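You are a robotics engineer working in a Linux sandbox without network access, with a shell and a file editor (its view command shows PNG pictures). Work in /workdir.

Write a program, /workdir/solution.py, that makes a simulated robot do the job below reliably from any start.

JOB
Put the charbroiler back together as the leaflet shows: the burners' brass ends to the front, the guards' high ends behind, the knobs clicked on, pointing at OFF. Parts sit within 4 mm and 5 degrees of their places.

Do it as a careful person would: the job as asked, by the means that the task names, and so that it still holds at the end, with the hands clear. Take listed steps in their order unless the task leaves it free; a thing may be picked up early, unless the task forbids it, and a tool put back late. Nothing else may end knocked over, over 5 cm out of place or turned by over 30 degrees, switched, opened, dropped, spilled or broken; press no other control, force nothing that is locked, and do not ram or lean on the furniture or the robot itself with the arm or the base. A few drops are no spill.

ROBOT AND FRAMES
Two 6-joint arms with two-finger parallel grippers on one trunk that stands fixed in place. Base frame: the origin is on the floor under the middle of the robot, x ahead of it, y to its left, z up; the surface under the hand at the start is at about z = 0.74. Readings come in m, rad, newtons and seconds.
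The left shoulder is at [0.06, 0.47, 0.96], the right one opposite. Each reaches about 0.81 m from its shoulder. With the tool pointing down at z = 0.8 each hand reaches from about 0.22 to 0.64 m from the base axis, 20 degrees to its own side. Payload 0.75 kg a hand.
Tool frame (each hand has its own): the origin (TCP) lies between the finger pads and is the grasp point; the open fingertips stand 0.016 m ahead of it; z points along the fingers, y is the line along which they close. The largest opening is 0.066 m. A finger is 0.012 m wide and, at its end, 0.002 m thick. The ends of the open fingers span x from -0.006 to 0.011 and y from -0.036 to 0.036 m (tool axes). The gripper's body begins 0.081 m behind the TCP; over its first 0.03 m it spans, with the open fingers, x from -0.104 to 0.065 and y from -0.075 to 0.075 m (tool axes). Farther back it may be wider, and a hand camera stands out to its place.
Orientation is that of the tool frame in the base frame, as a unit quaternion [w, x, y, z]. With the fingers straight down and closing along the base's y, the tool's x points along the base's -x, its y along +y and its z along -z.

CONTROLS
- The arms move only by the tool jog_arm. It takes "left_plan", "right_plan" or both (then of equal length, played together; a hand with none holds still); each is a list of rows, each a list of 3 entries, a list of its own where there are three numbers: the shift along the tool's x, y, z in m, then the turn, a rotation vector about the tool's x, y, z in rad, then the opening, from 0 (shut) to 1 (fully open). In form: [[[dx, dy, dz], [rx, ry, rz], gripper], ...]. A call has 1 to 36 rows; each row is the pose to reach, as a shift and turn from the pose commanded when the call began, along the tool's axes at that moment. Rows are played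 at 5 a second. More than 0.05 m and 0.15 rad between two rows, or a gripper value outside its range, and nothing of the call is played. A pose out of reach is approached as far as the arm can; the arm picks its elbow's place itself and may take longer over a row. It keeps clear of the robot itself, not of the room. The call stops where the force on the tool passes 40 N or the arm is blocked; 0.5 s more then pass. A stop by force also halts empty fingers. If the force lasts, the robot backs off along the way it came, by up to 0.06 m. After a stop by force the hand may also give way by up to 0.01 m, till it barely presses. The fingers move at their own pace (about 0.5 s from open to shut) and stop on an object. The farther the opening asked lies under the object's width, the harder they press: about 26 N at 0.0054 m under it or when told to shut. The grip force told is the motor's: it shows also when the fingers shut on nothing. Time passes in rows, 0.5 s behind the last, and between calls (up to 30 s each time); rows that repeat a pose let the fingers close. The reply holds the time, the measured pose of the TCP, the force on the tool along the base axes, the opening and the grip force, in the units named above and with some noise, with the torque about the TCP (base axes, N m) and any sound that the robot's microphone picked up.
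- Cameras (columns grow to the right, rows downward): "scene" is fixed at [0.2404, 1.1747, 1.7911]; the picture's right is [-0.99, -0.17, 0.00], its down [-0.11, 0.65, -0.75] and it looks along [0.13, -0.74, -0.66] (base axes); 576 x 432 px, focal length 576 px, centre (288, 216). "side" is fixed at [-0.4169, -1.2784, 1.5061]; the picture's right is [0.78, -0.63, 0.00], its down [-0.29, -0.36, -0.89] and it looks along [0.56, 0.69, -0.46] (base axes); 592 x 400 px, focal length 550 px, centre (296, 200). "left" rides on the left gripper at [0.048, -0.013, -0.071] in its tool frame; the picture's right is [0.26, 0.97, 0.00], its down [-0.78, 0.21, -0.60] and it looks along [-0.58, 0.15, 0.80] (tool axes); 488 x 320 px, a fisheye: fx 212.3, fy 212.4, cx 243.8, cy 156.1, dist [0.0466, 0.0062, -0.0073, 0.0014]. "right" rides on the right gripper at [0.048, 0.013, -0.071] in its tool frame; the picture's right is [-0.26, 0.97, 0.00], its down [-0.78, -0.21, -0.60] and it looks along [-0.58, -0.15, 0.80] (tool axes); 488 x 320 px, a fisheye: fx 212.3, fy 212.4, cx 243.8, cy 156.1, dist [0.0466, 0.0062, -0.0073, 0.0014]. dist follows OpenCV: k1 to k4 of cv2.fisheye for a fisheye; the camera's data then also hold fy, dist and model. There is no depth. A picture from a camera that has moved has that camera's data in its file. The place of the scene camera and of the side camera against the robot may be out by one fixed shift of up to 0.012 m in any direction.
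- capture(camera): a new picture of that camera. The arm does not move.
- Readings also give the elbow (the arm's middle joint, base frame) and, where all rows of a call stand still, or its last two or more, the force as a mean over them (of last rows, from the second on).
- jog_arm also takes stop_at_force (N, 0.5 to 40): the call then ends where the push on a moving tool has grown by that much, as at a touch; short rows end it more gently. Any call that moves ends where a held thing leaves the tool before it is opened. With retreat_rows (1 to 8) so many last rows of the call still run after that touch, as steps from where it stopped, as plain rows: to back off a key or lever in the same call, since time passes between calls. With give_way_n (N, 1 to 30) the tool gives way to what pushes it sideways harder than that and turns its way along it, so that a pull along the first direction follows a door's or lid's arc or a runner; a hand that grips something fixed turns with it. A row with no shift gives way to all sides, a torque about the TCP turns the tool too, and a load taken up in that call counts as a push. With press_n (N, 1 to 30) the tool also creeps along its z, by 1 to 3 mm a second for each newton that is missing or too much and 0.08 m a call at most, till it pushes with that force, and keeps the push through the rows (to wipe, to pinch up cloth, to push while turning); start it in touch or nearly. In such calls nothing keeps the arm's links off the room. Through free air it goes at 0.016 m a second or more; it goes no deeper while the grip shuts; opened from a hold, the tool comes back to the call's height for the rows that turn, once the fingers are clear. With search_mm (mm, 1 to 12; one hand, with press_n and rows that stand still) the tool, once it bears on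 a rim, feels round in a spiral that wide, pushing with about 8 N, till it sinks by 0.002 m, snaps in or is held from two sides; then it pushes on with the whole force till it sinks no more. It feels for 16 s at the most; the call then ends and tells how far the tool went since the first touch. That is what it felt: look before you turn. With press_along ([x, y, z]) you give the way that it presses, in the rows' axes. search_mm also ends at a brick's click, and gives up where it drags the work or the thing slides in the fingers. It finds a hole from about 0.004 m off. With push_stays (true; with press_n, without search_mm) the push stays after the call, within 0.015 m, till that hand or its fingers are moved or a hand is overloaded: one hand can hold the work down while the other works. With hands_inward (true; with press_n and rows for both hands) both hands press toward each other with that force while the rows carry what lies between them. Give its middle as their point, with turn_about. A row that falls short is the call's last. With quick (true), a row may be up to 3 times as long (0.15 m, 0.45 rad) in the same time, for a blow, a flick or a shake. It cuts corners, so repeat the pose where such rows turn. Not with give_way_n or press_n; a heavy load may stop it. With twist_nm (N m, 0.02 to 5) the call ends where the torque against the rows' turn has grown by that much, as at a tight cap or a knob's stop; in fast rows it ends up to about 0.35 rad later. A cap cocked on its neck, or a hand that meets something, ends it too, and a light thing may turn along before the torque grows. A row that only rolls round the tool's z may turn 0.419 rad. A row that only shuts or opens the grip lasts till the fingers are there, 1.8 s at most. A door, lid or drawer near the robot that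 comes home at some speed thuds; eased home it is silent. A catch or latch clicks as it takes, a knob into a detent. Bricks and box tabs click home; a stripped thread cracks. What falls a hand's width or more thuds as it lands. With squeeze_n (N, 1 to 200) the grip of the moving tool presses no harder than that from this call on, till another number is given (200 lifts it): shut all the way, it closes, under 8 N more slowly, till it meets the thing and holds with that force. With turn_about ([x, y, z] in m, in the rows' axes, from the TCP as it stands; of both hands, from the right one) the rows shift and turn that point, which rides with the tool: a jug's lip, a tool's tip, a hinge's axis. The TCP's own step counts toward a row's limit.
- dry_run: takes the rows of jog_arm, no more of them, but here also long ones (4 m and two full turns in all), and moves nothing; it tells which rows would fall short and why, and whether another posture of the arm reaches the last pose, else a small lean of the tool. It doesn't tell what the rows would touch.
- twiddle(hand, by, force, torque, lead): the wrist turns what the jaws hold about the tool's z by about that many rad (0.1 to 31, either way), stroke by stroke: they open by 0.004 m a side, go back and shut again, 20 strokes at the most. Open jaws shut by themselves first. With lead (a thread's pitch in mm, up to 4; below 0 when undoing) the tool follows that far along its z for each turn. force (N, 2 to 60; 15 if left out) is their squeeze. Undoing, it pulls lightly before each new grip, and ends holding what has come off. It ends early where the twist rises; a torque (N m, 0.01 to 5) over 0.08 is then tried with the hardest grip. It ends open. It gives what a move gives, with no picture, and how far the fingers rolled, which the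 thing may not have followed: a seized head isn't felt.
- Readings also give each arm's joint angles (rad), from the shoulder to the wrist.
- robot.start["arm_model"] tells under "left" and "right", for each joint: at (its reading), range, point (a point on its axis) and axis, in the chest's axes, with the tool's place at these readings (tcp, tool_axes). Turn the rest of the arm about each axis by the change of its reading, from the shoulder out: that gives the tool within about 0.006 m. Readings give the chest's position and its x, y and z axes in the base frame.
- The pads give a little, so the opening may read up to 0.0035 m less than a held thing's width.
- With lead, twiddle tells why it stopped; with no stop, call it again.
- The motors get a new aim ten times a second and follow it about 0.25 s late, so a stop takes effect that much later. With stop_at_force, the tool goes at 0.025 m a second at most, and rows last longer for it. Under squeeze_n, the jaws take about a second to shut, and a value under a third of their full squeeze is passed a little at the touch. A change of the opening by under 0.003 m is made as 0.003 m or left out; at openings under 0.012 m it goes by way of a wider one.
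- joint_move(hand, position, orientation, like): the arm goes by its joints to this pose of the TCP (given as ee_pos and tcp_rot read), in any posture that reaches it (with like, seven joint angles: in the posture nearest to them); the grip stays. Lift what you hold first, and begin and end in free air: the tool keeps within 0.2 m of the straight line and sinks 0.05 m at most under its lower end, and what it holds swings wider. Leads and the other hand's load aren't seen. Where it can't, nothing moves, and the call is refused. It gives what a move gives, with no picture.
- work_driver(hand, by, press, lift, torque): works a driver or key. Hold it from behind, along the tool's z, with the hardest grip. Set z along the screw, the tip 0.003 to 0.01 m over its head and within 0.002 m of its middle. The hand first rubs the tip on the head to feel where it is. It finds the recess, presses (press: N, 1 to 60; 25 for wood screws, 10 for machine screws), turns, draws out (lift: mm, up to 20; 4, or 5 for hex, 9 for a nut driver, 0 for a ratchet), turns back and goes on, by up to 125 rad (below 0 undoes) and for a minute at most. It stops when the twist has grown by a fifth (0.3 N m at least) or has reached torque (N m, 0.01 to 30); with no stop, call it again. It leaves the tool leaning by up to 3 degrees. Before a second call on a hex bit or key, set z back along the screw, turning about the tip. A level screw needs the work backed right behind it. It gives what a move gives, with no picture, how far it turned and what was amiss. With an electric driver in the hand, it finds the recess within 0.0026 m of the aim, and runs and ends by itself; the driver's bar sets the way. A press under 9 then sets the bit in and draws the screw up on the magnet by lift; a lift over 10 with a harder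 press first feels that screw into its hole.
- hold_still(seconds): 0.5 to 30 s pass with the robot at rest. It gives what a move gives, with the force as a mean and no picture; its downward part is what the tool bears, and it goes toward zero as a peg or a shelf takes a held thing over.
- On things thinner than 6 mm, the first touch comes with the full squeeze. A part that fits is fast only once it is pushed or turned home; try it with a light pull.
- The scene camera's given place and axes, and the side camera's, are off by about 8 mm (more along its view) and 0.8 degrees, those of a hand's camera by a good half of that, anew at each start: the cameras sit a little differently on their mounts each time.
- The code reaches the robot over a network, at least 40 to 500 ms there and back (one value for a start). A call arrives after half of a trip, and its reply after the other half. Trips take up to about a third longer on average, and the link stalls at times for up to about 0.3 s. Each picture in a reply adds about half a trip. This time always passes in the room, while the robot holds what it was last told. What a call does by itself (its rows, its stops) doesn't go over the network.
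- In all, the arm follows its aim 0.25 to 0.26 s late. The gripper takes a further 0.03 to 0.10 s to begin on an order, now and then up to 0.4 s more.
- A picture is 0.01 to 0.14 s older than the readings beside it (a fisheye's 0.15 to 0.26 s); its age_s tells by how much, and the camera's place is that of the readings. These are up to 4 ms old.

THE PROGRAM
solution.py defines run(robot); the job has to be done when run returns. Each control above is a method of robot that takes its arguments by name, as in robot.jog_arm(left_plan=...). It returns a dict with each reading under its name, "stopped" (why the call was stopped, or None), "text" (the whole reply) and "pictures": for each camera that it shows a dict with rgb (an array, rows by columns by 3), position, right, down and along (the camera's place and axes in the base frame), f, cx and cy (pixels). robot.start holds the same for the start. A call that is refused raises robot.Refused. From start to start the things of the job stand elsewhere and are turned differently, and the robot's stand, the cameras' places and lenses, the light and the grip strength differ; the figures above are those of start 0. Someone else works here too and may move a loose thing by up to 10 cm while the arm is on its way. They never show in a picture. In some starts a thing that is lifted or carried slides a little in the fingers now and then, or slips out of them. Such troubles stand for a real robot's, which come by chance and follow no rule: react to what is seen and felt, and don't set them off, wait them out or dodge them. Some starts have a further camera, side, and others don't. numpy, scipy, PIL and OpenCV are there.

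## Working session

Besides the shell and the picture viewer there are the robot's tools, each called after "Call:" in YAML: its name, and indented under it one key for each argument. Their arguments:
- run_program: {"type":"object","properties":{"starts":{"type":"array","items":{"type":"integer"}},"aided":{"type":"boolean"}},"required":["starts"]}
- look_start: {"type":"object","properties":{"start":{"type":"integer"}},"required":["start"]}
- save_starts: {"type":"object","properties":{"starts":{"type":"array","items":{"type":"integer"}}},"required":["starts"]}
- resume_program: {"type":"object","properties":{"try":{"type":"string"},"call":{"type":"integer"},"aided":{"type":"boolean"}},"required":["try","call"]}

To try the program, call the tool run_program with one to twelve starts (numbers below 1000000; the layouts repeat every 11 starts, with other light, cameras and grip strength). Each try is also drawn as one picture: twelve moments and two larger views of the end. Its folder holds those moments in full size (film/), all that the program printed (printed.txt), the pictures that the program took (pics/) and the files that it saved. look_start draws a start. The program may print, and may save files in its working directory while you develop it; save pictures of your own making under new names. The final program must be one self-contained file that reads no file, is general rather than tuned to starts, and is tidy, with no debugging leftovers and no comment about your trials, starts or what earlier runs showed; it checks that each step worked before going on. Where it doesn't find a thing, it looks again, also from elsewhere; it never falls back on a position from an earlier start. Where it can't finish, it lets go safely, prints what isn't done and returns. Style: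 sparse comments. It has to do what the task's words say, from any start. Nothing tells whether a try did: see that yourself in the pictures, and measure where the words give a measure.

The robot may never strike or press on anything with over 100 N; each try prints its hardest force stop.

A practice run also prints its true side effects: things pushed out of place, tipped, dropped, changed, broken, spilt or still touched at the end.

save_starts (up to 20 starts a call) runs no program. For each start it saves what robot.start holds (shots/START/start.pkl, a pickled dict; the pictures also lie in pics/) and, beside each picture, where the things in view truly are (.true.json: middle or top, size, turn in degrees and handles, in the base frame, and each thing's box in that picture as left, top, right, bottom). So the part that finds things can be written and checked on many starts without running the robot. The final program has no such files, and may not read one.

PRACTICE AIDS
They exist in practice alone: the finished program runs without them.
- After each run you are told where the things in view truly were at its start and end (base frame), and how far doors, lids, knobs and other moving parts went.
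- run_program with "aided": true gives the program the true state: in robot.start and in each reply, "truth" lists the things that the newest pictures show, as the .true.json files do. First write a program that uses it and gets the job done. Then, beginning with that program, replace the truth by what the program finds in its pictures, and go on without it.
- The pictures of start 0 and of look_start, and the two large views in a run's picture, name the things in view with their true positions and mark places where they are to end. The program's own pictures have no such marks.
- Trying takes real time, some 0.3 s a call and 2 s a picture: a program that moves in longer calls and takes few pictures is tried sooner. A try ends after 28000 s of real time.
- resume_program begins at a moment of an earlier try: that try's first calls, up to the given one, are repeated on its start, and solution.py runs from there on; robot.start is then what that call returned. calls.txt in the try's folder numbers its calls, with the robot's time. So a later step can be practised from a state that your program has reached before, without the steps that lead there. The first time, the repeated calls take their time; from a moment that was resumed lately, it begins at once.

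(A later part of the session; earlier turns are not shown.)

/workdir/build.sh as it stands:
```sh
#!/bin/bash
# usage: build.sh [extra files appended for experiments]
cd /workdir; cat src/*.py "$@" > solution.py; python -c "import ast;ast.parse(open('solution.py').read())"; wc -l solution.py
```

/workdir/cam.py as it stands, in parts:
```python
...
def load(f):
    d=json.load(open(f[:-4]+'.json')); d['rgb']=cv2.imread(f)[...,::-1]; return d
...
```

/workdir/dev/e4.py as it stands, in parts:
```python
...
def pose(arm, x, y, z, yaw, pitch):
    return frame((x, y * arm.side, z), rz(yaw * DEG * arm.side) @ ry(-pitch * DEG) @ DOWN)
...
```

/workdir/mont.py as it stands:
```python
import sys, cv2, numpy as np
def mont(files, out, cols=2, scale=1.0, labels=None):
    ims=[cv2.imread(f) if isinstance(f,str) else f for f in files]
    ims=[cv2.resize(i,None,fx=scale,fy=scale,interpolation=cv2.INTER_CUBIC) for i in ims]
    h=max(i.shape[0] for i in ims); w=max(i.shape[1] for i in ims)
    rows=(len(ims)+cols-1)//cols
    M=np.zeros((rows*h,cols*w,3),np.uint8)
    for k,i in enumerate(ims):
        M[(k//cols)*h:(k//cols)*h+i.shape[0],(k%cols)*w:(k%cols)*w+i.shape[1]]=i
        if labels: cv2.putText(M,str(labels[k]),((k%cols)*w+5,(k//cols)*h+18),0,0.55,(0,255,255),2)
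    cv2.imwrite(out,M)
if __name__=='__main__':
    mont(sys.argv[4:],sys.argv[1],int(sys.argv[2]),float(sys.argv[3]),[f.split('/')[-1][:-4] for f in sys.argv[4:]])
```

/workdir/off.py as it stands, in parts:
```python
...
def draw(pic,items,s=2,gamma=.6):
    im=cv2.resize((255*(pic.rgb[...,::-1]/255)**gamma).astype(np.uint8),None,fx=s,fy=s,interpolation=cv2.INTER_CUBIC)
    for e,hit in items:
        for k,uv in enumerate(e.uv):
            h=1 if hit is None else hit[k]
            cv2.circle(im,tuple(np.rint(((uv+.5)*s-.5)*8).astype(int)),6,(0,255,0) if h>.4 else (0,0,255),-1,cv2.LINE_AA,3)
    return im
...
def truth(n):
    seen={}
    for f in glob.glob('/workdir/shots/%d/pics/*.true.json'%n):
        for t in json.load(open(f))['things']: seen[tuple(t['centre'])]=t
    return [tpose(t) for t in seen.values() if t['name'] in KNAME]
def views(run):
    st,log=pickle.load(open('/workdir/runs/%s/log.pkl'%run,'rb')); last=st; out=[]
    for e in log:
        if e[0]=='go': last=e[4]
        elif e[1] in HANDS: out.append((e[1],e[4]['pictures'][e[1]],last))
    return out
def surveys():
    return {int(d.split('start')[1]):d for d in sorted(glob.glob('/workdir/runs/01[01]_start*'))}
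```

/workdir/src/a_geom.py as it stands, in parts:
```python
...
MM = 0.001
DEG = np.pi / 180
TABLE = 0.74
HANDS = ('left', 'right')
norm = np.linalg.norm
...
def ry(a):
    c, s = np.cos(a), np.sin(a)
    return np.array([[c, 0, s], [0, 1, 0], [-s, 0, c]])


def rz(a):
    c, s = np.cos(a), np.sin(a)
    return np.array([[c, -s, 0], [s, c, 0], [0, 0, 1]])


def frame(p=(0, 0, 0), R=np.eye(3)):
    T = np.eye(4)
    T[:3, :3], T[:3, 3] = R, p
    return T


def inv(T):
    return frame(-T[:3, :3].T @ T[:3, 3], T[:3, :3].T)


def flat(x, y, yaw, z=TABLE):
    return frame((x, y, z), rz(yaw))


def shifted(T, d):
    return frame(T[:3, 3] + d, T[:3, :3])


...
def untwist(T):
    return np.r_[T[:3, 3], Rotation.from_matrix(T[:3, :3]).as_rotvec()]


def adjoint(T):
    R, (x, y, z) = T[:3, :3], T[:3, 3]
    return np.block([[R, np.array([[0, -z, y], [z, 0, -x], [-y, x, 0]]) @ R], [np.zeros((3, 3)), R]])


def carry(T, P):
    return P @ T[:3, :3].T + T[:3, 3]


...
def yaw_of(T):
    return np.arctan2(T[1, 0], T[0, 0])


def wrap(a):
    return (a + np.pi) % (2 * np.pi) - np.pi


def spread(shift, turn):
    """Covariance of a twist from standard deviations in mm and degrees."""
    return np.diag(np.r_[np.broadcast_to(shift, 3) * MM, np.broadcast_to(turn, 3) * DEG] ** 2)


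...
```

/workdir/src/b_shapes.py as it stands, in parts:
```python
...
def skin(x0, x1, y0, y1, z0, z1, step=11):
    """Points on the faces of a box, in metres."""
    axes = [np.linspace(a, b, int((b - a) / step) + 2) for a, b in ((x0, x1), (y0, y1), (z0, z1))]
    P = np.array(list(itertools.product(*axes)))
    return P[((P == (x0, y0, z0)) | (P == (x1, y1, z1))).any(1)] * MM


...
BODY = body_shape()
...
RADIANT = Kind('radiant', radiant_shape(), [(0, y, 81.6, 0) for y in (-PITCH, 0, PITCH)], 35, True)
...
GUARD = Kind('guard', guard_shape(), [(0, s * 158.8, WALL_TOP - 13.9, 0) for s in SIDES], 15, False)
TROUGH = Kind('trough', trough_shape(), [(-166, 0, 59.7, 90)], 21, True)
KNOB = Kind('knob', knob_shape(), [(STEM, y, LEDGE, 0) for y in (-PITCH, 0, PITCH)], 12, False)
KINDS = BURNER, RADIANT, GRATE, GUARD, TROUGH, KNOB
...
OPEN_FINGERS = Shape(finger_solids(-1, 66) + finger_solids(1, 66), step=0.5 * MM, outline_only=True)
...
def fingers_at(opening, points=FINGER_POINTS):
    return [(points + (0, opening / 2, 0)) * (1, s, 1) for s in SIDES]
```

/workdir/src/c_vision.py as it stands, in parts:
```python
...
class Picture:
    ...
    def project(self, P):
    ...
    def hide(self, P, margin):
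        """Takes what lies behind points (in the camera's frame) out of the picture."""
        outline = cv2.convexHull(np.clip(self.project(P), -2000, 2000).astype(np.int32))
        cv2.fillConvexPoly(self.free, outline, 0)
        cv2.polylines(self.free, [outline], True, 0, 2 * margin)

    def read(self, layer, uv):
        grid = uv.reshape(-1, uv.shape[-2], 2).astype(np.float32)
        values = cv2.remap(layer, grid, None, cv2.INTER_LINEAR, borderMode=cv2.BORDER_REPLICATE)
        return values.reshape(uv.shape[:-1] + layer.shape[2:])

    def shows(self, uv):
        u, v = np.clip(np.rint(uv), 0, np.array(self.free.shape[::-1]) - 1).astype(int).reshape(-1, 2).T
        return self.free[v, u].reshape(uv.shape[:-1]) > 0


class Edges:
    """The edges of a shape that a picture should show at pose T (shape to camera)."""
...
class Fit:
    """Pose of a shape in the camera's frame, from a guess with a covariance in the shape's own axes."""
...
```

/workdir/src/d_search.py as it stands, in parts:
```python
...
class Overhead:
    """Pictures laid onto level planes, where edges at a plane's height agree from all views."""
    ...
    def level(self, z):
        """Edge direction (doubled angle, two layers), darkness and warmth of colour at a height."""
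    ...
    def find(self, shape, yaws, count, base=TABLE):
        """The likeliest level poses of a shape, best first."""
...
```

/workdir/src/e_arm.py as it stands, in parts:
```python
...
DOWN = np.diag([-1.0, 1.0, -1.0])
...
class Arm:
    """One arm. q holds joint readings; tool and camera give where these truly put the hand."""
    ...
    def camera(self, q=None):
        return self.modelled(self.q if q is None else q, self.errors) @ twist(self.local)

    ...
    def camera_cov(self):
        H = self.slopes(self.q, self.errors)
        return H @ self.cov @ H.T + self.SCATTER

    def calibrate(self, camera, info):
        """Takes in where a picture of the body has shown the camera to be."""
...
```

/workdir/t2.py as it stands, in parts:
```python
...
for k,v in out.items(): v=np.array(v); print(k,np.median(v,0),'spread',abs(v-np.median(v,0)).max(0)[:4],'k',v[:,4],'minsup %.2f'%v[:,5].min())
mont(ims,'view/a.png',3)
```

```bash
cd /workdir && cat > t.py <<'E'
exec(open('off.py').read())
class Fake: pass
def hide_fingers(pic,arm,opening):
    for P in fingers_at(opening): pic.hide(carry(inv(arm.mount),P),3)
res={}
for n,d in sorted(surveys().items()):
    st,log=pickle.load(open(d+'/log.pkl','rb')); r=Fake(); r.start=st
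    pic=Picture([p for c,q,p in log if c=='scene'][0])
    C=Overhead([(pic,pic.pose)],(.3,.8),(-.3,.3),3*MM).find(BODY,np.arange(-9,10,3)*DEG,6)
    f=max((Fit(pic,BODY,inv(pic.pose)@T,spread((7,7,15),(1,1,2.5)),tries=2000,runs=1) for _,T in C),key=lambda f:f.support)
    T=pic.pose@f.pose; body=flat(*T[:2,3],yaw_of(T)); res[n]=[body]
    for h in HANDS:
        arm=Arm(r,h); V=[(q,Picture(p)) for c,q,p in log if c==h][1:]
        A=adjoint(arm.mount); f=max((Fit(p,OPEN_FINGERS,inv(arm.mount),A@arm.mount_cov@A.T,backlit=True) for q,p in V[:3]),key=lambda f:f.support); arm.mount=inv(f.pose)
        for q,p in V: hide_fingers(p,arm,.066)
        out=[]
        for q,p in V[:4]:
            arm.q=q; t=time.time(); guess=inv(arm.camera())@body; A=adjoint(inv(guess))
            f=Fit(p,BODY,guess,A@arm.camera_cov()@A.T,tries=20000,runs=4); out.append((q,body@inv(f.pose),f))
        print(n,h,' '.join('%.2f/%d/%.0f'%(f.support,f.count,f.surprise) for _,_,f in out),'%.1fs'%(time.time()-t),end=' | ')
        for q,c,f in sorted(out,key=lambda o:-o[2].support)[:1]:
            arm.q=q; B=adjoint(inv(f.pose)); arm.calibrate(c,B.T@f.info@B); arm.local*=0
        for k,(q,p) in enumerate(V):
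            arm.q=q; guess=inv(arm.camera())@body; A=adjoint(inv(guess))
            f=Fit(p,BODY,guess,A@arm.camera_cov()@A.T,tries=6000,runs=2); print('%.2f/%d/%.0f'%(f.support,f.count,f.surprise),end=' ')
            if f.support>.35 and f.count>100: B=adjoint(inv(f.pose)); arm.calibrate(body@inv(f.pose),B.T@f.info@B); arm.local*=0
        print(); print('      ',(arm.errors*np.r_[[1e3]*3,[57]*8,[1e3]*3,[57]*3]).round(1))
        res[n].append((arm.mount,arm.errors,arm.cov))
pickle.dump(res,open('cal.pkl','wb'))
E
python t.py
```

```text
2 left 0.42/1408/1 0.55/1518/3 0.45/1073/3 0.48/696/5 0.5s | 0.48/1400/4 0.55/1524/0 0.45/1074/2 0.47/704/6 0.49/545/4 0.60/363/5 0.51/214/2 0.66/102/2 0.63/129/0 
       [-11.5  15.4  -2.9  -0.1  -0.8   1.1   0.4  -0.   -3.3   0.8   2.8   0.    0.3  -0.   -0.2   0.    0. ]
2 right 0.56/1437/4 0.59/1456/4 0.51/1051/3 0.54/923/3 0.5s | 0.56/1416/1 0.60/1454/0 0.51/1045/1 0.54/916/1 0.64/634/1 0.63/479/1 0.64/211/0 0.81/69/0 0.65/127/0 
       [-14.6  13.3   0.1   0.1   0.2  -0.2  -0.3   0.2   1.   -0.6   3.9   0.1   0.4   0.7  -0.    0.1   0.1]
3 left 0.57/1361/2 0.56/1171/3 0.58/880/2 0.53/918/2 0.5s | 0.57/1403/2 0.55/1160/2 0.58/876/0 0.52/908/2 0.63/500/1 0.58/607/2 0.70/324/2 0.64/142/2 0.74/118/0 
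       [19.5 -1.8 -1.3 -0.2 -0.3  0.8  0.2  0.1 -2.2  2.2 -0.5 -0.2  0.9 -0.  -0.  -0.  -0. ]
3 right 0.55/1397/0 0.52/1186/0 0.52/1321/0 0.53/921/0 0.5s | 0.56/1435/0 0.51/1200/1 0.51/1342/1 0.53/892/2 0.56/534/2 0.53/382/1 0.60/244/1 0.86/45/0 0.65/96/0 
       [10.3 -2.1 -1.5 -0.1 -0.4 -0.  -0.   0.3 -0.1 -0.7  0.8  0.6  0.2  0.5 -0.2  0.1  0. ]
4 left 0.50/1458/1 0.65/959/1 0.50/707/1 0.48/804/1 0.5s | 0.50/1454/3 0.63/892/0 0.50/704/1 0.48/812/4 0.59/305/3 0.65/132/1 0.55/86/1 0.00/0/0 0.71/48/1 
       [17.5  3.5 -2.1  0.1 -0.  -0.9 -0.3 -0.1  1.6  0.4 -0.5  0.1  0.5  0.5 -0.   0.1  0.1]
4 right 0.56/1403/4 0.56/1760/4 0.52/1232/3 0.55/878/4 0.5s | 0.56/1426/0 0.55/1757/1 0.51/1226/3 0.55/885/3 0.56/761/2 0.62/542/1 0.56/300/2 0.65/196/0 0.50/197/0 
       [ 7.9  2.6 -1.1  0.2 -0.1 -1.7  0.2 -0.5  4.1 -0.1  0.4  0.8  0.   0.5 -0.1  0.  -0. ]
5 left 0.53/1537/1 0.50/1035/1 0.50/1198/1 0.47/948/0 0.5s | 0.53/1431/0 0.50/1043/3 0.49/1209/2 0.47/967/4 0.49/495/1 0.58/296/4 0.59/164/2 0.87/47/1 0.71/78/0 
       [ 5.7 -2.5 -2.2  0.1 -0.6 -0.6  0.3  0.1  0.7  1.4 -0.3 -0.6  0.4  0.2 -0.1  0.1  0.1]
5 right 0.58/1385/1 0.58/1051/0 0.58/1069/1 0.56/820/0 0.5s | 0.58/1391/1 0.57/1036/2 0.58/1070/0 0.56/810/1 0.65/416/3 0.62/345/1 0.70/199/1 0.98/26/0 0.72/72/1 
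       [-7.9 -1.6 -1.3  0.1  0.3 -0.5 -0.3 -0.2  0.6 -0.6 -1.6  0.4  0.9  0.1 -0.   0.1  0. ]
6 left 0.53/1415/4 0.48/1214/4 0.51/1121/3 0.51/792/3 0.4s | 0.52/1426/0 0.49/1224/4 0.51/1060/1 0.52/787/3 0.58/513/2 0.57/440/1 0.63/238/2 0.72/82/0 0.72/118/0 
       [-0.8 -0.4 -1.4 -0.2  0.6  1.3 -0.5 -0.2 -3.1  1.4  3.7 -0.3  1.   0.  -0.   0.   0.1]
6 right 0.62/1430/4 0.62/1368/4 0.59/1249/4 0.59/862/5 0.5s | 0.61/1466/0 0.61/1344/1 0.58/1168/2 0.60/855/2 0.64/623/1 0.64/459/3 0.64/308/1 0.67/137/1 0.71/147/0 
       [ 8.2 -8.5  0.5  0.2 -0.  -0.9  0.2 -0.1  4.3  2.3 -0.7  0.7  0.8  0.2 -0.1  0.  -0. ]
7 left 0.52/1209/1 0.65/1036/1 0.52/507/1 0.50/569/1 0.4s | 0.52/1229/4 0.64/1034/0 0.52/526/1 0.50/573/2 0.61/310/1 0.64/246/1 0.56/108/1 0.89/20/0 0.72/58/1 
       [ 3.6 -0.7 -2.8 -0.2  0.1  0.3 -0.4 -0.  -0.7  0.1  2.6  0.4  0.5  0.3 -0.1  0.   0. ]
7 right 0.63/1521/2 0.64/1705/1 0.60/1501/2 0.66/1038/1 0.5s | 0.64/1490/1 0.63/1728/2 0.61/1514/2 0.66/1023/0 0.66/878/4 0.72/650/1 0.67/356/0 0.73/86/0 0.69/94/0 
       [ 6.8  2.7 -1.9 -0.2 -0.2  0.7 -0.3  0.2 -2.2  0.6  2.4  0.8 -0.1  0.7 -0.1 -0.  -0. ]
8 left 0.59/1451/2 0.62/1651/2 0.51/1219/2 0.54/755/2 0.5s | 0.59/1437/3 0.62/1648/0 0.52/1209/1 0.54/763/4 0.61/616/3 0.68/396/3 0.56/246/1 0.70/124/1 0.71/115/0 
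       [22.9 -8.1 -1.9  0.1 -0.7 -0.8  0.4  0.  -0.7  1.4  0.9 -0.1  0.5  0.2 -0.2  0.   0. ]
8 right 0.53/1426/1 0.58/1383/1 0.51/842/1 0.57/644/1 0.3s | 0.52/1433/2 0.58/1416/0 0.50/839/2 0.57/644/1 0.60/466/1 0.62/356/1 0.57/161/1 0.80/59/0 0.67/117/1 
       [10.3 -9.7 -1.   0.  -0.1 -0.9 -0.1  0.3  0.1  2.1 -0.4  0.5  0.7  0.5 -0.1  0.1  0. ]
9 left 0.60/1462/3 0.57/1308/3 0.54/1284/4 0.51/1024/3 0.6s | 0.60/1459/0 0.57/1314/1 0.53/1388/3 0.52/1015/2 0.61/498/1 0.54/407/1 0.64/273/2 0.96/38/0 0.72/94/0 
       [  5.  -29.1  -1.7  -0.   -0.2   0.1   0.1  -0.2  -0.4  -0.9  -2.4  -0.2   0.4   0.   -0.1  -0.1  -0.1]
9 right 0.62/1504/2 0.66/941/2 0.65/981/2 0.58/970/2 0.5s | 0.62/1480/2 0.66/966/0 0.65/1002/2 0.58/953/1 0.68/341/2 0.67/264/0 0.75/181/1 0.96/23/0 0.73/55/2 
       [ 10.2 -27.6  -1.1   0.1  -0.   -0.3  -0.3   0.3   0.4   0.3   2.2   0.5   0.5   0.5  -0.2  -0.   -0. ]
10 left 0.56/1545/1 0.55/958/1 0.56/1066/2 0.51/992/2 0.6s | 0.57/1560/0 0.56/965/3 0.56/1074/2 0.51/990/4 0.66/344/2 0.68/141/1 0.75/131/3 0.98/17/0 0.71/48/0 
       [-11.2   0.9  -2.2   0.1  -0.2  -0.8  -0.1   0.1   2.2  -0.2   0.1  -0.1   0.7   0.1   0.1   0.    0. ]
10 right 0.55/1417/1 0.54/1164/1 0.52/1332/2 0.53/910/2 0.5s | 0.55/1391/0 0.54/1153/3 0.51/1312/2 0.53/901/1 0.58/555/2 0.58/349/3 0.64/204/1 0.69/60/0 0.62/101/1 
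       [-18.4   4.9  -0.7   0.1   0.3  -0.4  -0.3  -0.2   0.3  -1.2  -2.6   0.5   0.6   0.3  -0.1   0.1   0. ]
11 left 0.52/1246/4 0.57/704/3 0.60/481/4 0.48/890/4 0.5s | 0.52/1257/1 0.56/700/5 0.65/518/0 0.48/917/1 0.68/148/1 0.63/86/1 0.77/74/1 0.00/0/0 0.00/0/0 
       [ 15.8 -14.3  -3.3  -0.   -0.1  -1.7  -0.2   0.1   3.3  -0.9   0.4  -0.2   0.7   0.5  -0.1   0.1   0.1]
11 right 0.61/1617/3 0.57/1562/4 0.58/1564/3 0.60/1327/3 0.6s | 0.62/1593/0 0.57/1583/1 0.58/1558/1 0.60/1339/1 0.61/814/3 0.57/707/1 0.65/572/1 0.69/157/1 0.65/185/1 
       [  0.1 -10.9  -2.9  -0.    0.   -0.8  -0.3  -0.4   0.6  -2.3   3.1   0.5  -0.    0.5  -0.1   0.    0. ]
12 left 0.48/1392/2 0.50/802/1 0.51/610/1 0.45/1036/2 0.4s | 0.48/1392/2 0.49/806/2 0.52/618/0 0.45/1048/5 0.58/239/1 0.54/178/1 0.69/150/1 0.96/16/1 0.63/17/0 
       [-10.6   0.4  -1.5  -0.   -0.5  -0.7   0.1   0.4   0.2   0.1  -3.   -0.6   0.1   0.3  -0.2   0.1   0.1]
12 right 0.61/1443/3 0.56/1440/4 0.55/1379/4 0.61/1015/3 0.4s | 0.61/1436/0 0.55/1453/1 0.54/1396/1 0.60/1025/1 0.64/700/2 0.56/671/1 0.64/409/1 0.73/136/0 0.70/156/0 
       [-29.9   0.3  -1.8  -0.1  -0.1  -0.3  -0.1  -0.2  -0.3  -2.5   0.9   0.6   0.2   0.6  -0.1   0.1   0. ]
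```

```bash
cd /workdir && cat >> off.py <<'E'
class Fake: pass
def calibrated(n):
    st,log=pickle.load(open(surveys()[n]+'/log.pkl','rb')); r=Fake(); r.start=st
    body,*cal=pickle.load(open('/workdir/cal.pkl','rb'))[n]; V=[]; arms=[]
    for h,c in zip(HANDS,cal):
        arm=Arm(r,h); arm.mount,arm.errors,arm.cov=c; arms.append(arm)
        for q,p in [(q,Picture(p)) for c,q,p in log if c==h][1:]:
            for P in fingers_at(.066): p.hide(carry(inv(arm.mount),P),3)
            arm.q=q; V.append((p,arm.camera(),arm.camera_cov()))
    return body,arms,V,-(arms[0].errors[:3]+arms[1].errors[:3])/2*(1,1,0)
def tmatch(kind,T,tr,off):
    best=(9,0)
    for k,P in tr:
        if k==kind.name: best=min(best,(norm(P[:2,3]-T[:2,3]-off[:2]),min(abs(wrap(yaw_of(P@t)-yaw_of(T)))/DEG for t in kind.turns)))
    return best
E
cat > t.py <<'E'
exec(open('off.py').read())
import sys
ims=[]
for n in map(int,sys.argv[1:]):
    body,arms,V,off=calibrated(n); tr=truth(n)
    for p,c,_ in V: p.hide(carry(inv(c)@body,BODY.P[::20]),2)
    t=time.time(); O=Overhead([v[:2] for v in V],(.14,.92),(-.88,.85),2.5*MM)
    L=O.level(TABLE+.012); ims.append(np.clip(np.dstack([np.hypot(L[0],L[1])*1.5,L[2],L[3]])*255,0,255).astype(np.uint8)[::-1,::-1])
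    for kind in KINDS:
        t=time.time(); C=O.find(kind.shape,np.arange(0,360/len(kind.turns),45 if kind is KNOB else 4)*DEG,2*len(kind.seats)+1)
        print(n,kind.name,'%.1fs'%(time.time()-t),' '.join('%.2f%s'%(s,'*(%.0f,%.0f)'%(m[0]*1e3,m[1]) if m[0]<.02 else '') for s,T in C for m in [tmatch(kind,T,tr,off)]))
mont(ims,'view/a.png',2)
E
python t.py 2 6 7 11
```

```text
2 burner 6.0s 1.43*(2,1) 1.41*(1,1) 1.40*(3,2) 1.06*(9,9) 0.93 0.92*(12,10) 0.91
2 radiant 1.7s 0.88*(3,2) 0.79*(8,1) 0.77 0.76 0.74 0.71*(6,2) 0.69
2 grate 2.6s 1.01*(1,0) 1.00*(1,1) 0.96*(2,1) 0.90*(0,1) 0.87*(4,0) 0.68 0.67 0.66*(6,8) 0.65 0.64 0.64
2 guard 6.5s 0.55*(3,1) 0.55*(3,1) 0.51 0.51*(3,179) 0.50
2 trough 1.6s 0.47*(0,1) 0.44*(2,3) 0.40
2 knob 0.3s 0.84*(1,14) 0.82*(1,166) 0.80*(4,154) 0.80*(1,19) 0.78 0.78 0.70
6 burner 5.9s 1.45*(7,0) 1.42*(7,0) 1.36*(8,1) 1.03 1.00*(4,8) 0.88 0.87*(18,9)
6 radiant 1.9s 0.84*(8,1) 0.83*(8,0) 0.82*(11,2) 0.73 0.71 0.70 0.65
6 grate 3.8s 1.01*(4,1) 1.00*(1,2) 0.99*(9,1) 0.99*(5,1) 0.95*(3,3) 0.74*(3,7) 0.72 0.71 0.69 0.68 0.67
6 guard 6.6s 0.49*(10,1) 0.48 0.48 0.48 0.46
6 trough 1.7s 0.56*(4,1) 0.41 0.40
6 knob 0.4s 0.85*(2,164) 0.82*(2,16) 0.82 0.81 0.77*(3,9) 0.73*(4,171) 0.69
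7 burner 6.4s 1.42*(1,1) 1.40*(1,1) 1.38*(2,2) 1.03*(9,9) 0.92 0.91*(11,7) 0.90
7 radiant 2.0s 0.83 0.80*(2,1) 0.79*(11,1) 0.77 0.70 0.69 0.68*(5,1)
7 grate 3.0s 1.01*(0,1) 0.99*(1,0) 0.96*(1,0) 0.91*(1,2) 0.79*(2,1) 0.67 0.64 0.64 0.63 0.63 0.62
7 guard 7.2s 0.53*(2,1) 0.50*(3,2) 0.49 0.48*(2,179) 0.48
7 trough 1.6s 0.52*(2,2) 0.41 0.40
7 knob 0.3s 0.84*(2,161) 0.83*(1,19) 0.83 0.83*(5,168) 0.81 0.81*(1,12) 0.68
11 burner 5.6s 1.45*(11,1) 1.45*(9,1) 1.30*(10,2) 1.10 1.00 1.00*(3,7) 0.99
11 radiant 1.7s 0.97*(8,1) 0.95*(10,1) 0.88*(10,3) 0.85 0.72*(15,7) 0.68*(12,13) 0.65*(11,13)
11 grate 2.7s 1.00*(3,0) 0.97*(3,2) 0.95*(6,0) 0.93*(6,0) 0.72*(12,2) 0.72 0.66 0.65 0.64 0.62 0.61
11 guard 6.4s 0.55*(11,1) 0.53*(11,179) 0.52*(12,3) 0.47*(13,177) 0.46
11 trough 1.7s 0.52*(6,0) 0.43 0.42
11 knob 0.4s 0.87*(3,0) 0.86*(3,180) 0.84*(2,1) 0.82 0.81*(2,179) 0.81 0.70
```

View /workdir/view/a.png

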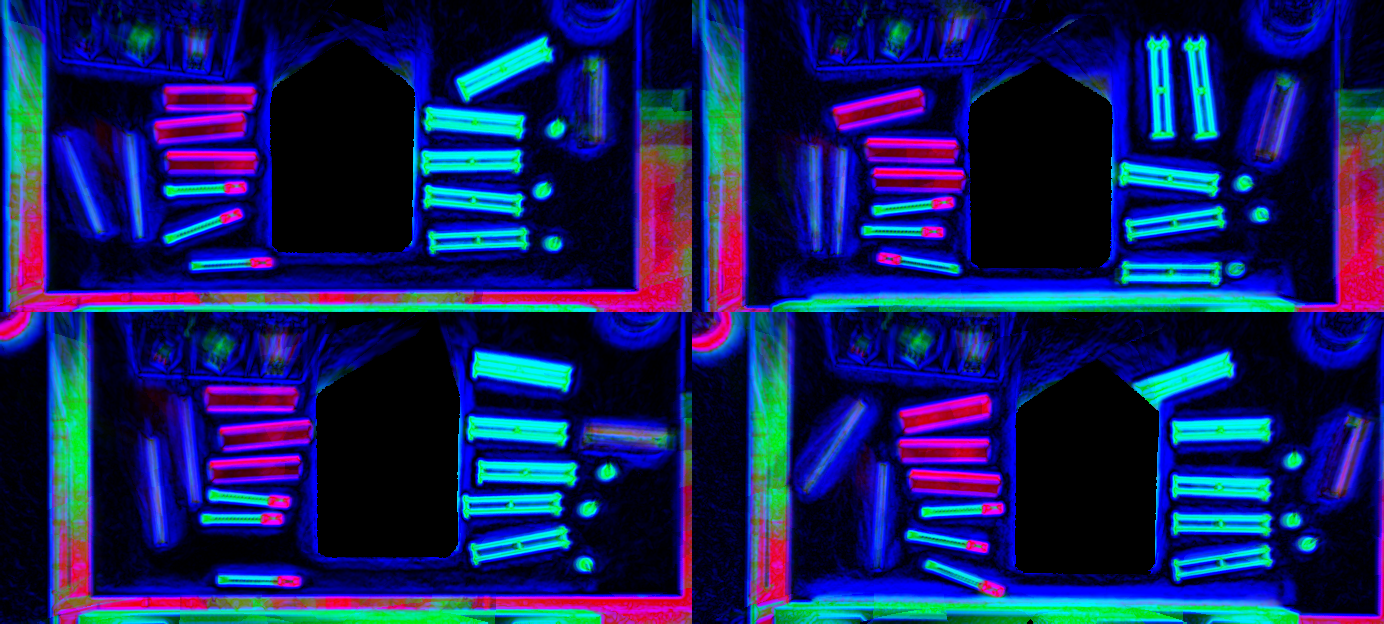

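```bash
cd /workdir && cat > t.py <<'E'
exec(open('off.py').read())
import sys
def table_outline(O):
    _,_,dark,warm=O.level(TABLE)
    pale=cv2.morphologyEx((dark+warm<.3).astype(np.uint8),cv2.MORPH_OPEN,np.ones((5,5),np.uint8))
    n,lab,st,_=cv2.connectedComponentsWithStats(pale)
    top=lab==1+st[1:,4].argmax()
    return O.grid[top][:,:2]
def check(kind,T,V,body):
    S=[];P=[]
    E=[(len(Edges(p,kind.shape,inv(c)@T)),k) for k,(p,c,_) in enumerate(V) if p.shows(p.project(carry(inv(c)@T,kind.points))).mean()>.6]
    for _,k in sorted(E)[::-1][:4]:
        p,c,cov=V[k]; guess=inv(c)@T; A=adjoint(inv(guess))
        f=Fit(p,kind.shape,guess,spread((4,3,.5),(.3,.3,25 if kind is KNOB else 2))+A@cov@A.T,tries=600,runs=1); S.append(f.support)
    return np.mean(S) if S else 0,len(S)
for n in map(int,sys.argv[1:]):
    body,arms,V,off=calibrated(n); tr=truth(n)
    for p,c,_ in V:
        for lo,hi in ((-261,-141,),(-141,136)): p.hide(carry(inv(c)@body,skin(lo,hi,-167,167,0,80 if hi<0 else 158,40)),2)
        p.hide(carry(inv(c)@body,skin(135,137,-173,173,0,230,40)),2)
    O=Overhead([v[:2] for v in V],(.12,.92),(-.95,.9),2.5*MM)
    P=table_outline(O); lo,hi=np.percentile(P,[.3,99.7],axis=0); print(n,'table',lo,hi)
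    for kind in (RADIANT,GUARD,TROUGH,KNOB):
        t=time.time(); C=O.find(kind.shape,np.arange(0,360/len(kind.turns),45 if kind is KNOB else 4)*DEG,2*len(kind.seats)+8)
        C=[(s,T) for s,T in C if (carry(T,kind.points)[:,:2]>lo-.005).all() and (carry(T,kind.points)[:,:2]<hi+.005).all()][:2*len(kind.seats)+3]
        print(n,kind.name,' '.join('%.2f/%.2f:%d%s'%(s,*check(kind,T,V,body),'*(%.0f,%.0f)'%(m[0]*1e3,m[1]) if m[0]<.02 else '') for s,T in C for m in [tmatch(kind,T,tr,off)]),'%.1fs'%(time.time()-t))
E
python t.py 2 6 7 11
```

```text
2 table [ 0.19 -0.94] [0.918 0.78 ]
2 radiant 0.88/0.73:4*(3,2) 0.78/0.67:4*(8,1) 0.76/0.50:4 0.72/0.57:4*(6,2) 0.69/0.45:4 0.67/0.48:4 0.65/0.49:4 4.8s
2 guard 0.55/0.71:4*(3,1) 0.55/0.66:4*(3,1) 0.51/0.46:4*(3,179) 0.49/0.43:4 0.48/0.40:4 0.47/0.51:4*(3,179) 0.46/0.41:4 8.0s
2 trough 0.47/0.71:4*(0,1) 0.43/0.71:4*(2,3) 0.40/0.51:4 0.39/0.50:4 0.38/0.55:4 2.8s
2 knob 0.84/0.61:4*(1,14) 0.82/0.58:4*(1,166) 0.80/0.56:4*(4,154) 0.79/0.63:4*(1,19) 0.78/0.58:4 0.78/0.54:4 0.70/0.32:4 0.69/0.36:4 0.67/0.39:4 1.2s
6 table [ 0.168 -0.94 ] [0.918 0.76 ]
6 radiant 0.83/0.78:4*(8,1) 0.83/0.72:4*(8,0) 0.81/0.67:4*(11,2) 0.73/0.55:4 0.71/0.53:4 0.70/0.67:4*(12,10) 0.70/0.54:4 0.59/0.35:4 0.59/0.44:4 5.3s
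6 guard 0.49/0.41:4 0.49/0.65:4*(10,1) 0.49/0.57:3 0.48/0.50:4 0.46/0.47:4 0.45/0.65:4*(8,1) 0.45/0.42:4 11.2s
6 trough 0.55/0.69:4*(4,1) 0.41/0.59:4 0.41/0.62:4 0.39/0.55:4 0.38/0.52:4 4.3s
6 knob 0.84/0.64:4*(2,164) 0.82/0.71:4*(2,16) 0.82/0.62:4 0.81/0.59:4 0.77/0.56:4*(3,9) 0.74/0.54:4*(4,171) 0.69/0.42:4 0.68/0.40:4 0.65/0.40:4 1.9s
7 table [ 0.207 -0.94 ] [0.918 0.627]
7 radiant 0.83/0.61:4 0.80/0.75:4*(2,1) 0.79/0.65:4*(11,1) 0.71/0.54:4 0.69/0.58:4*(5,1) 0.65/0.55:4 0.65/0.48:4 5.7s
7 guard 0.53/0.74:4*(2,1) 0.50/0.63:4*(3,2) 0.49/0.42:4 0.48/0.55:4*(2,179) 0.48/0.38:4 0.48/0.43:4 0.47/0.34:4 11.4s
7 trough 0.52/0.74:4*(2,2) 0.41/0.57:4 0.40/0.60:4 0.39/0.56:4 0.38/0.62:4 4.2s
7 knob 0.84/0.65:4*(2,161) 0.83/0.71:4*(1,19) 0.83/0.64:4 0.81/0.60:4*(5,168) 0.81/0.63:4 0.80/0.65:4*(1,12) 0.67/0.41:4 0.67/0.41:4 0.66/0.39:4 1.8s
11 table [ 0.17 -0.94] [0.918 0.613]
11 radiant 0.96/0.68:4*(8,1) 0.95/0.77:4*(10,1) 0.88/0.73:4*(10,3) 0.84/0.55:4 0.72/0.49:4*(15,7) 0.68/0.23:4*(12,13) 0.65/0.63:4*(13,13) 0.65/0.48:4 0.64/0.57:3 5.5s
11 guard 0.55/0.69:4*(11,1) 0.53/0.61:4*(11,179) 0.52/0.68:4*(12,3) 0.47/0.50:4*(13,177) 0.46/0.46:4 0.46/0.38:4 0.46/0.38:3 11.2s
11 trough 0.51/0.73:4*(6,0) 0.43/0.55:3 0.41/0.55:2 0.41/0.53:4 0.40/0.59:4 4.1s
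11 knob 0.87/0.67:4*(3,0) 0.86/0.64:4*(3,180) 0.84/0.59:4*(2,1) 0.82/0.60:4 0.81/0.57:4*(2,179) 0.81/0.59:4 0.70/0.40:4 0.70/0.44:4 0.68/0.40:4 1.7s
```

```bash
cd /workdir && cat > t2.py <<'E'
exec(open('off.py').read())
n=7
body,arms,V,off=calibrated(n); tr=truth(n)
O=Overhead([v[:2] for v in V],(.35,.85),(0,.5),2.5*MM)
C=O.find(RADIANT.shape,np.arange(0,180,4)*DEG,5)
for s,T in C: print(s,T[:2,3]+off[:2],yaw_of(T)/DEG)
print([(P[:2,3],yaw_of(P)/DEG) for k,P in tr if k=='radiant'])
ims=[]
for p,c,cov in [V[k] for k in (0,4,5)]:
    it=[(Edges(p,RADIANT.shape,inv(c)@shifted(P,-off)),None) for k,P in tr if k=='radiant']
    uv=np.vstack([e.uv for e,_ in it]).mean(0).astype(int); x0,y0=np.clip(uv-(90,70),0,(308,180))
    ims+=[draw(p,i,2.6,1)[int(y0*2.6):int((y0+140)*2.6),int(x0*2.6):int((x0+180)*2.6)] for i in ([],it)]
mont(ims[::2]+ims[1::2],'view/a.png',3)
E
python t2.py
```

```text
0.7681479 [0.522 0.239] 92.0
0.7246225 [0.525 0.211] 92.0
0.68623453 [0.61  0.196] 96.0
0.680739 [0.52  0.266] 96.0
0.61496925 [0.7   0.224] 88.0
[(array([0.525, 0.209]), np.float64(93.0)), (array([0.611, 0.183]), np.float64(95.0)), (array([0.702, 0.22 ]), np.float64(89.0))]
```

View /workdir/view/a.png

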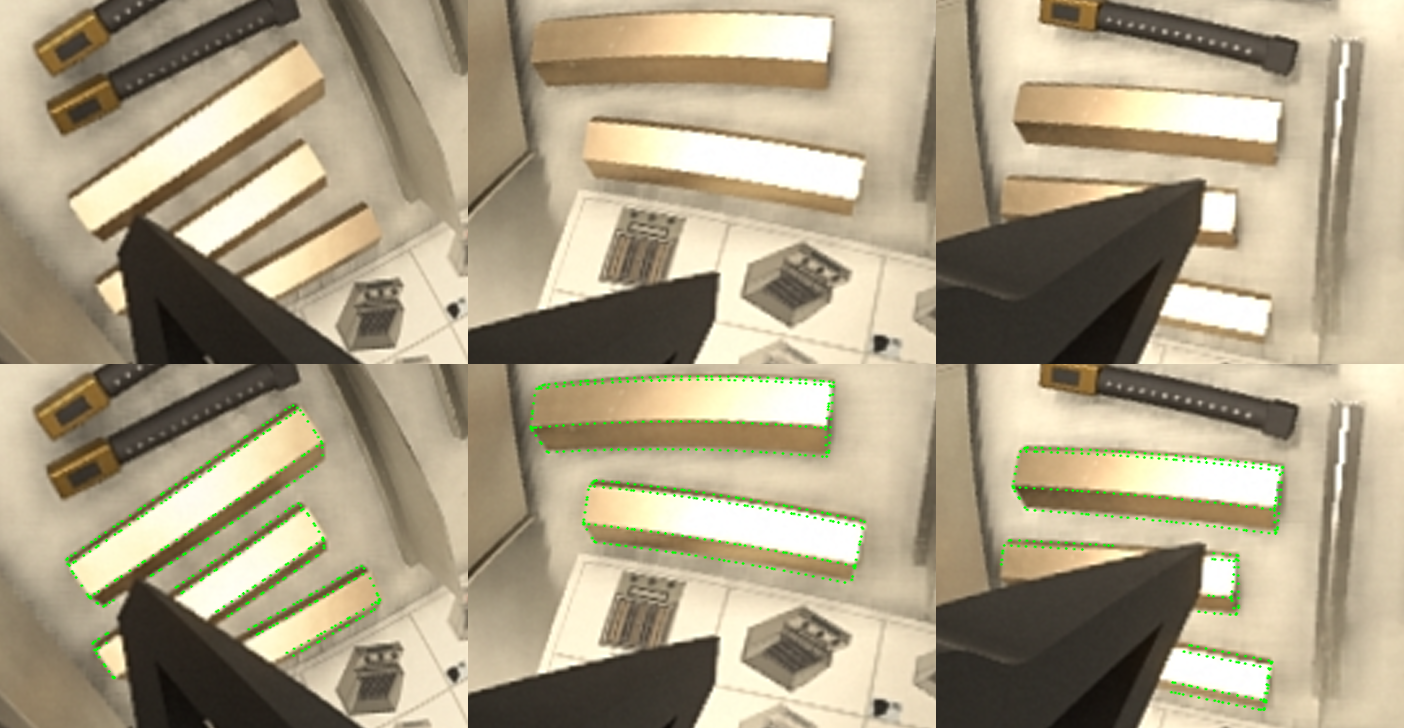

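```bash
cd /workdir && cat > t2.py <<'E'
exec(open('off.py').read())
ims=[]
for n in (2,7):
    body,arms,V,off=calibrated(n)
    for z in (.80,.84,.87,.90):
        x,y=np.arange(-.05,.35,.002),np.arange(-.8,.8,.004); g=np.stack(np.meshgrid(x,y,[z],indexing='ij'),-1)[:,:,0]-off
        chans=[]
        for k in (0,2,6):
            im=np.zeros(g.shape[:2]); 
            for p,c,_ in (V[k],V[k+9]):
                uv=p.project(carry(inv(c),g)); im=np.where(p.shows(uv)&((g[...,1]>0)==(c[1,3]>0)),p.read(p.grey,uv),im)
            chans.append(im)
        im=(255*(np.dstack(chans)/255)**.5).astype(np.uint8).copy()
        for xx in (.1,.15,.2): im[int((xx+.05)/.002),::6]=(0,255,255)
        ims.append(im[::-1,::-1])
mont(ims,'view/a.png',4,.95,labels=[.8,.84,.87,.9]*2)
for n in (0,2,7): print({k:v for k,v in pickle.load(open('shots/%d/start.pkl'%n,'rb'))['arm_model']['left'].items() if k!='joints'} if 0 else '')
E
python t2.py
```

```text
(no output)
```

View /workdir/view/a.png

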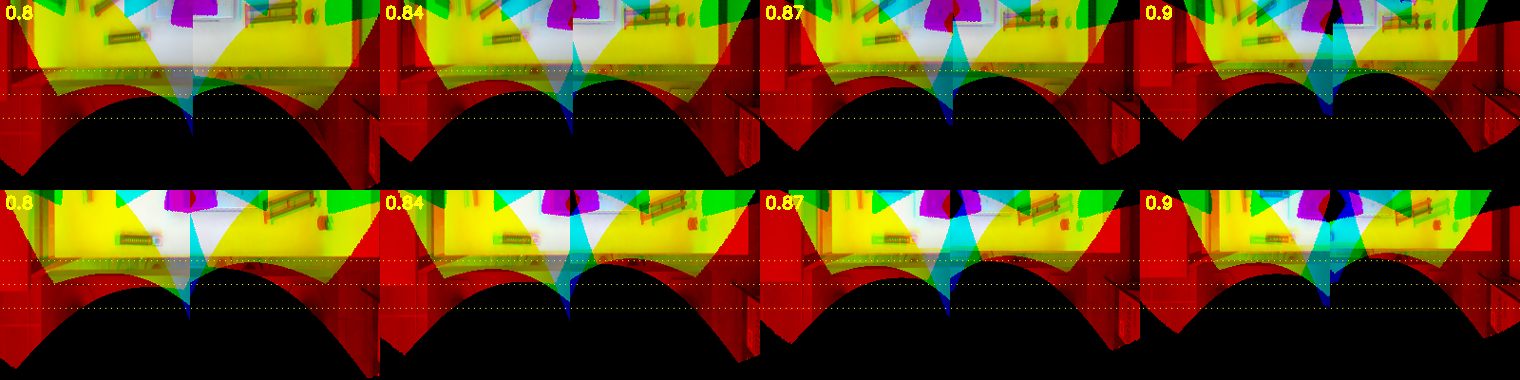

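```bash
cd /workdir && cat > t2.py <<'E'
exec(open('off.py').read())
ims=[]
for n in (2,7):
    st,log=pickle.load(open(surveys()[n]+'/log.pkl','rb'))
    body,arms,V,off=calibrated(n); body=shifted(body,off)
    for c,q,p in log:
        if c in('scene','side'):
            pic=Picture(p); g=inv(pic.pose)@body; f=Fit(pic,BODY,g,spread(15,1.2),tries=10000,runs=3); cam=body@inv(f.pose); print(n,c,f.support,cam[:3,3],pic.pose[:3,3])
            im=draw(pic,[],1.25,.5)
            for (x,z),col in (((.15,.80),(0,0,255)),((.15,.87),(0,255,0)),((.2,.87),(255,255,0))):
                P=np.array([(-.1,.62,z),(x,.62,z),(x,-.62,z),(-.1,-.62,z)])
                cv2.polylines(im,[(pic.project(carry(inv(cam),P))*1.25).astype(np.int32)],False,col,1)
            ims.append(im)
mont(ims,'view/a.png',2)
E
python t2.py
```

```text
2 scene 0.46622999877806703 [-0.149 -0.728  1.679] [-0.148 -0.726  1.689]
2 side 0.5085691873691682 [0.151 1.452 1.432] [0.149 1.45  1.447]
7 scene 0.5775233894587223 [-0.642  0.955  2.066] [-0.633  0.957  2.081]
7 side 0.5381711538609977 [0.128 0.916 1.23 ] [0.131 0.916 1.239]
```

View /workdir/view/a.png

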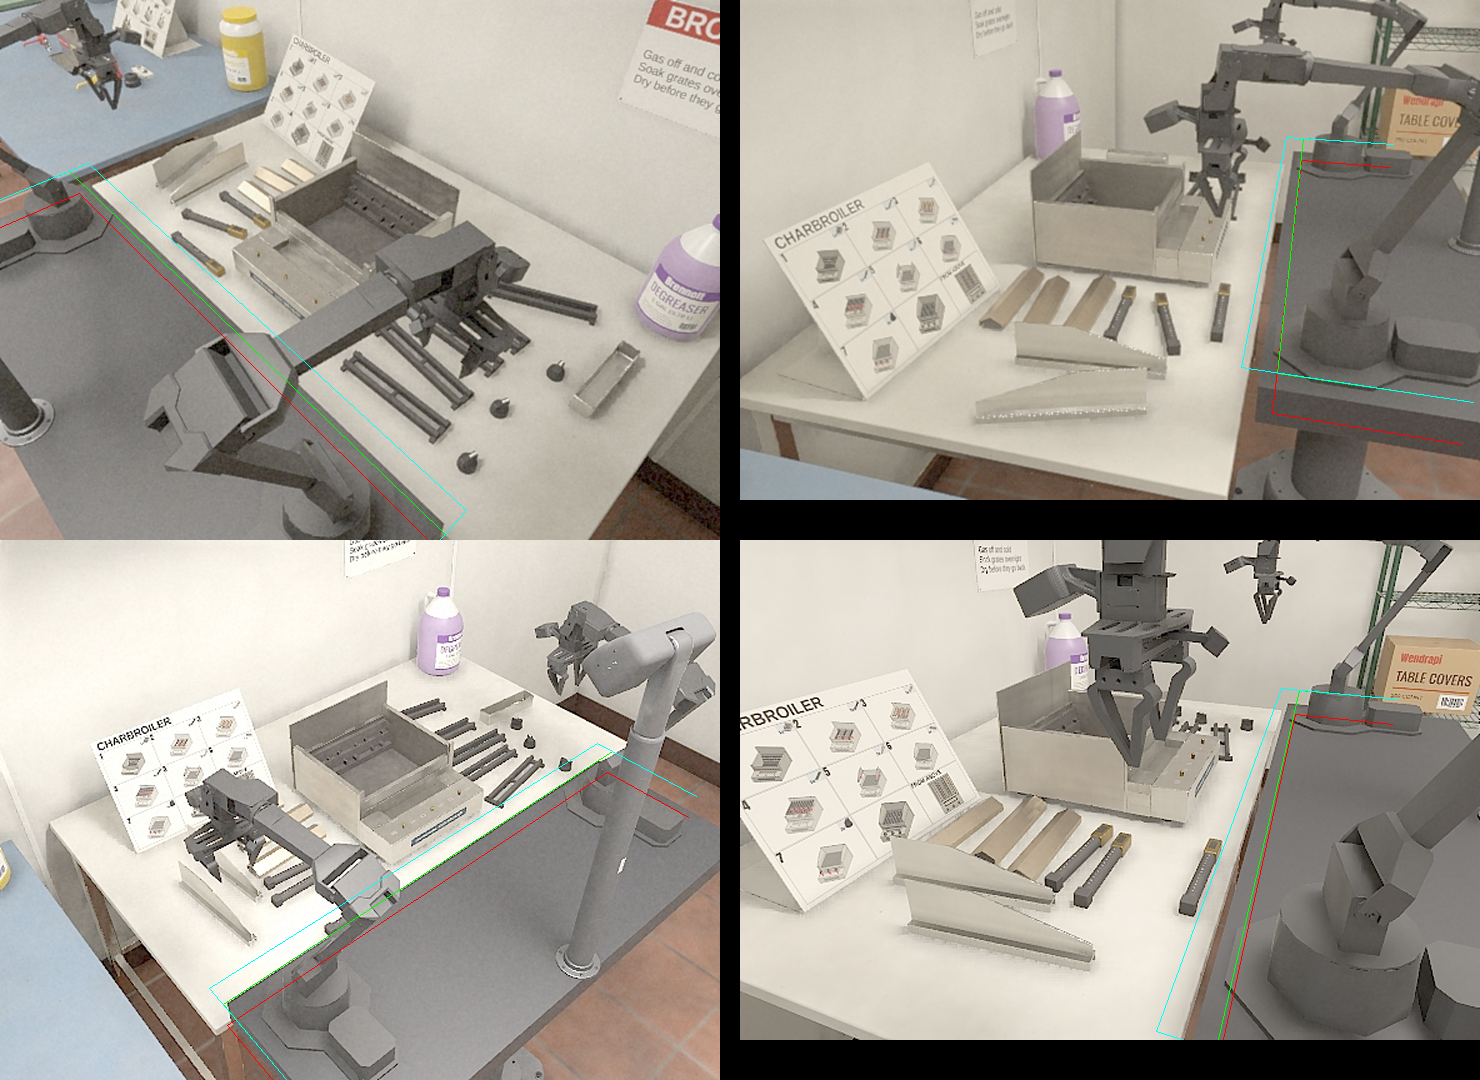

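```bash
cd /workdir; cat > dev/e6.py <<'E'


def pose(arm, x, y, z, yaw, pitch):
    return frame((x, y * arm.side, z), rz(yaw * DEG * arm.side) @ ry(-pitch * DEG) @ DOWN)
def run(robot):
    L, a = [Arm(robot, h) for h in HANDS]
    for yaw in (90, -90, 0):
        T = pose(a, .25, .34, .95, yaw, 0)
        r = robot.joint_move(hand='right', position=T[:3, 3].tolist(), orientation=np.roll(Rotation.from_matrix(T[:3, :3]).as_quat(), 1).tolist(), like=[0.6, -0.3, 0, 1.9, 0, 1.5, 0.6 + yaw * DEG])
        a.read(r); print(a.q.round(2), r['right_joint angles'])
        for x in (.20, .215, .23, .245):
            P = [untwist(inv(T) @ pose(a, x, .34, z, yaw, 0)).tolist() for z in (.9, .82, .80, .79, .78, .77, .76)]
            r = robot.dry_run(right_plan=[[s[:3], s[3:], .8] for s in P]); print(yaw, x, r['text'][:260].replace('\n', ' '))
    print({k: v for k, v in r.items() if k != 'text'})
E
./build.sh dev/e6.py
```

```text
807 solution.py
```

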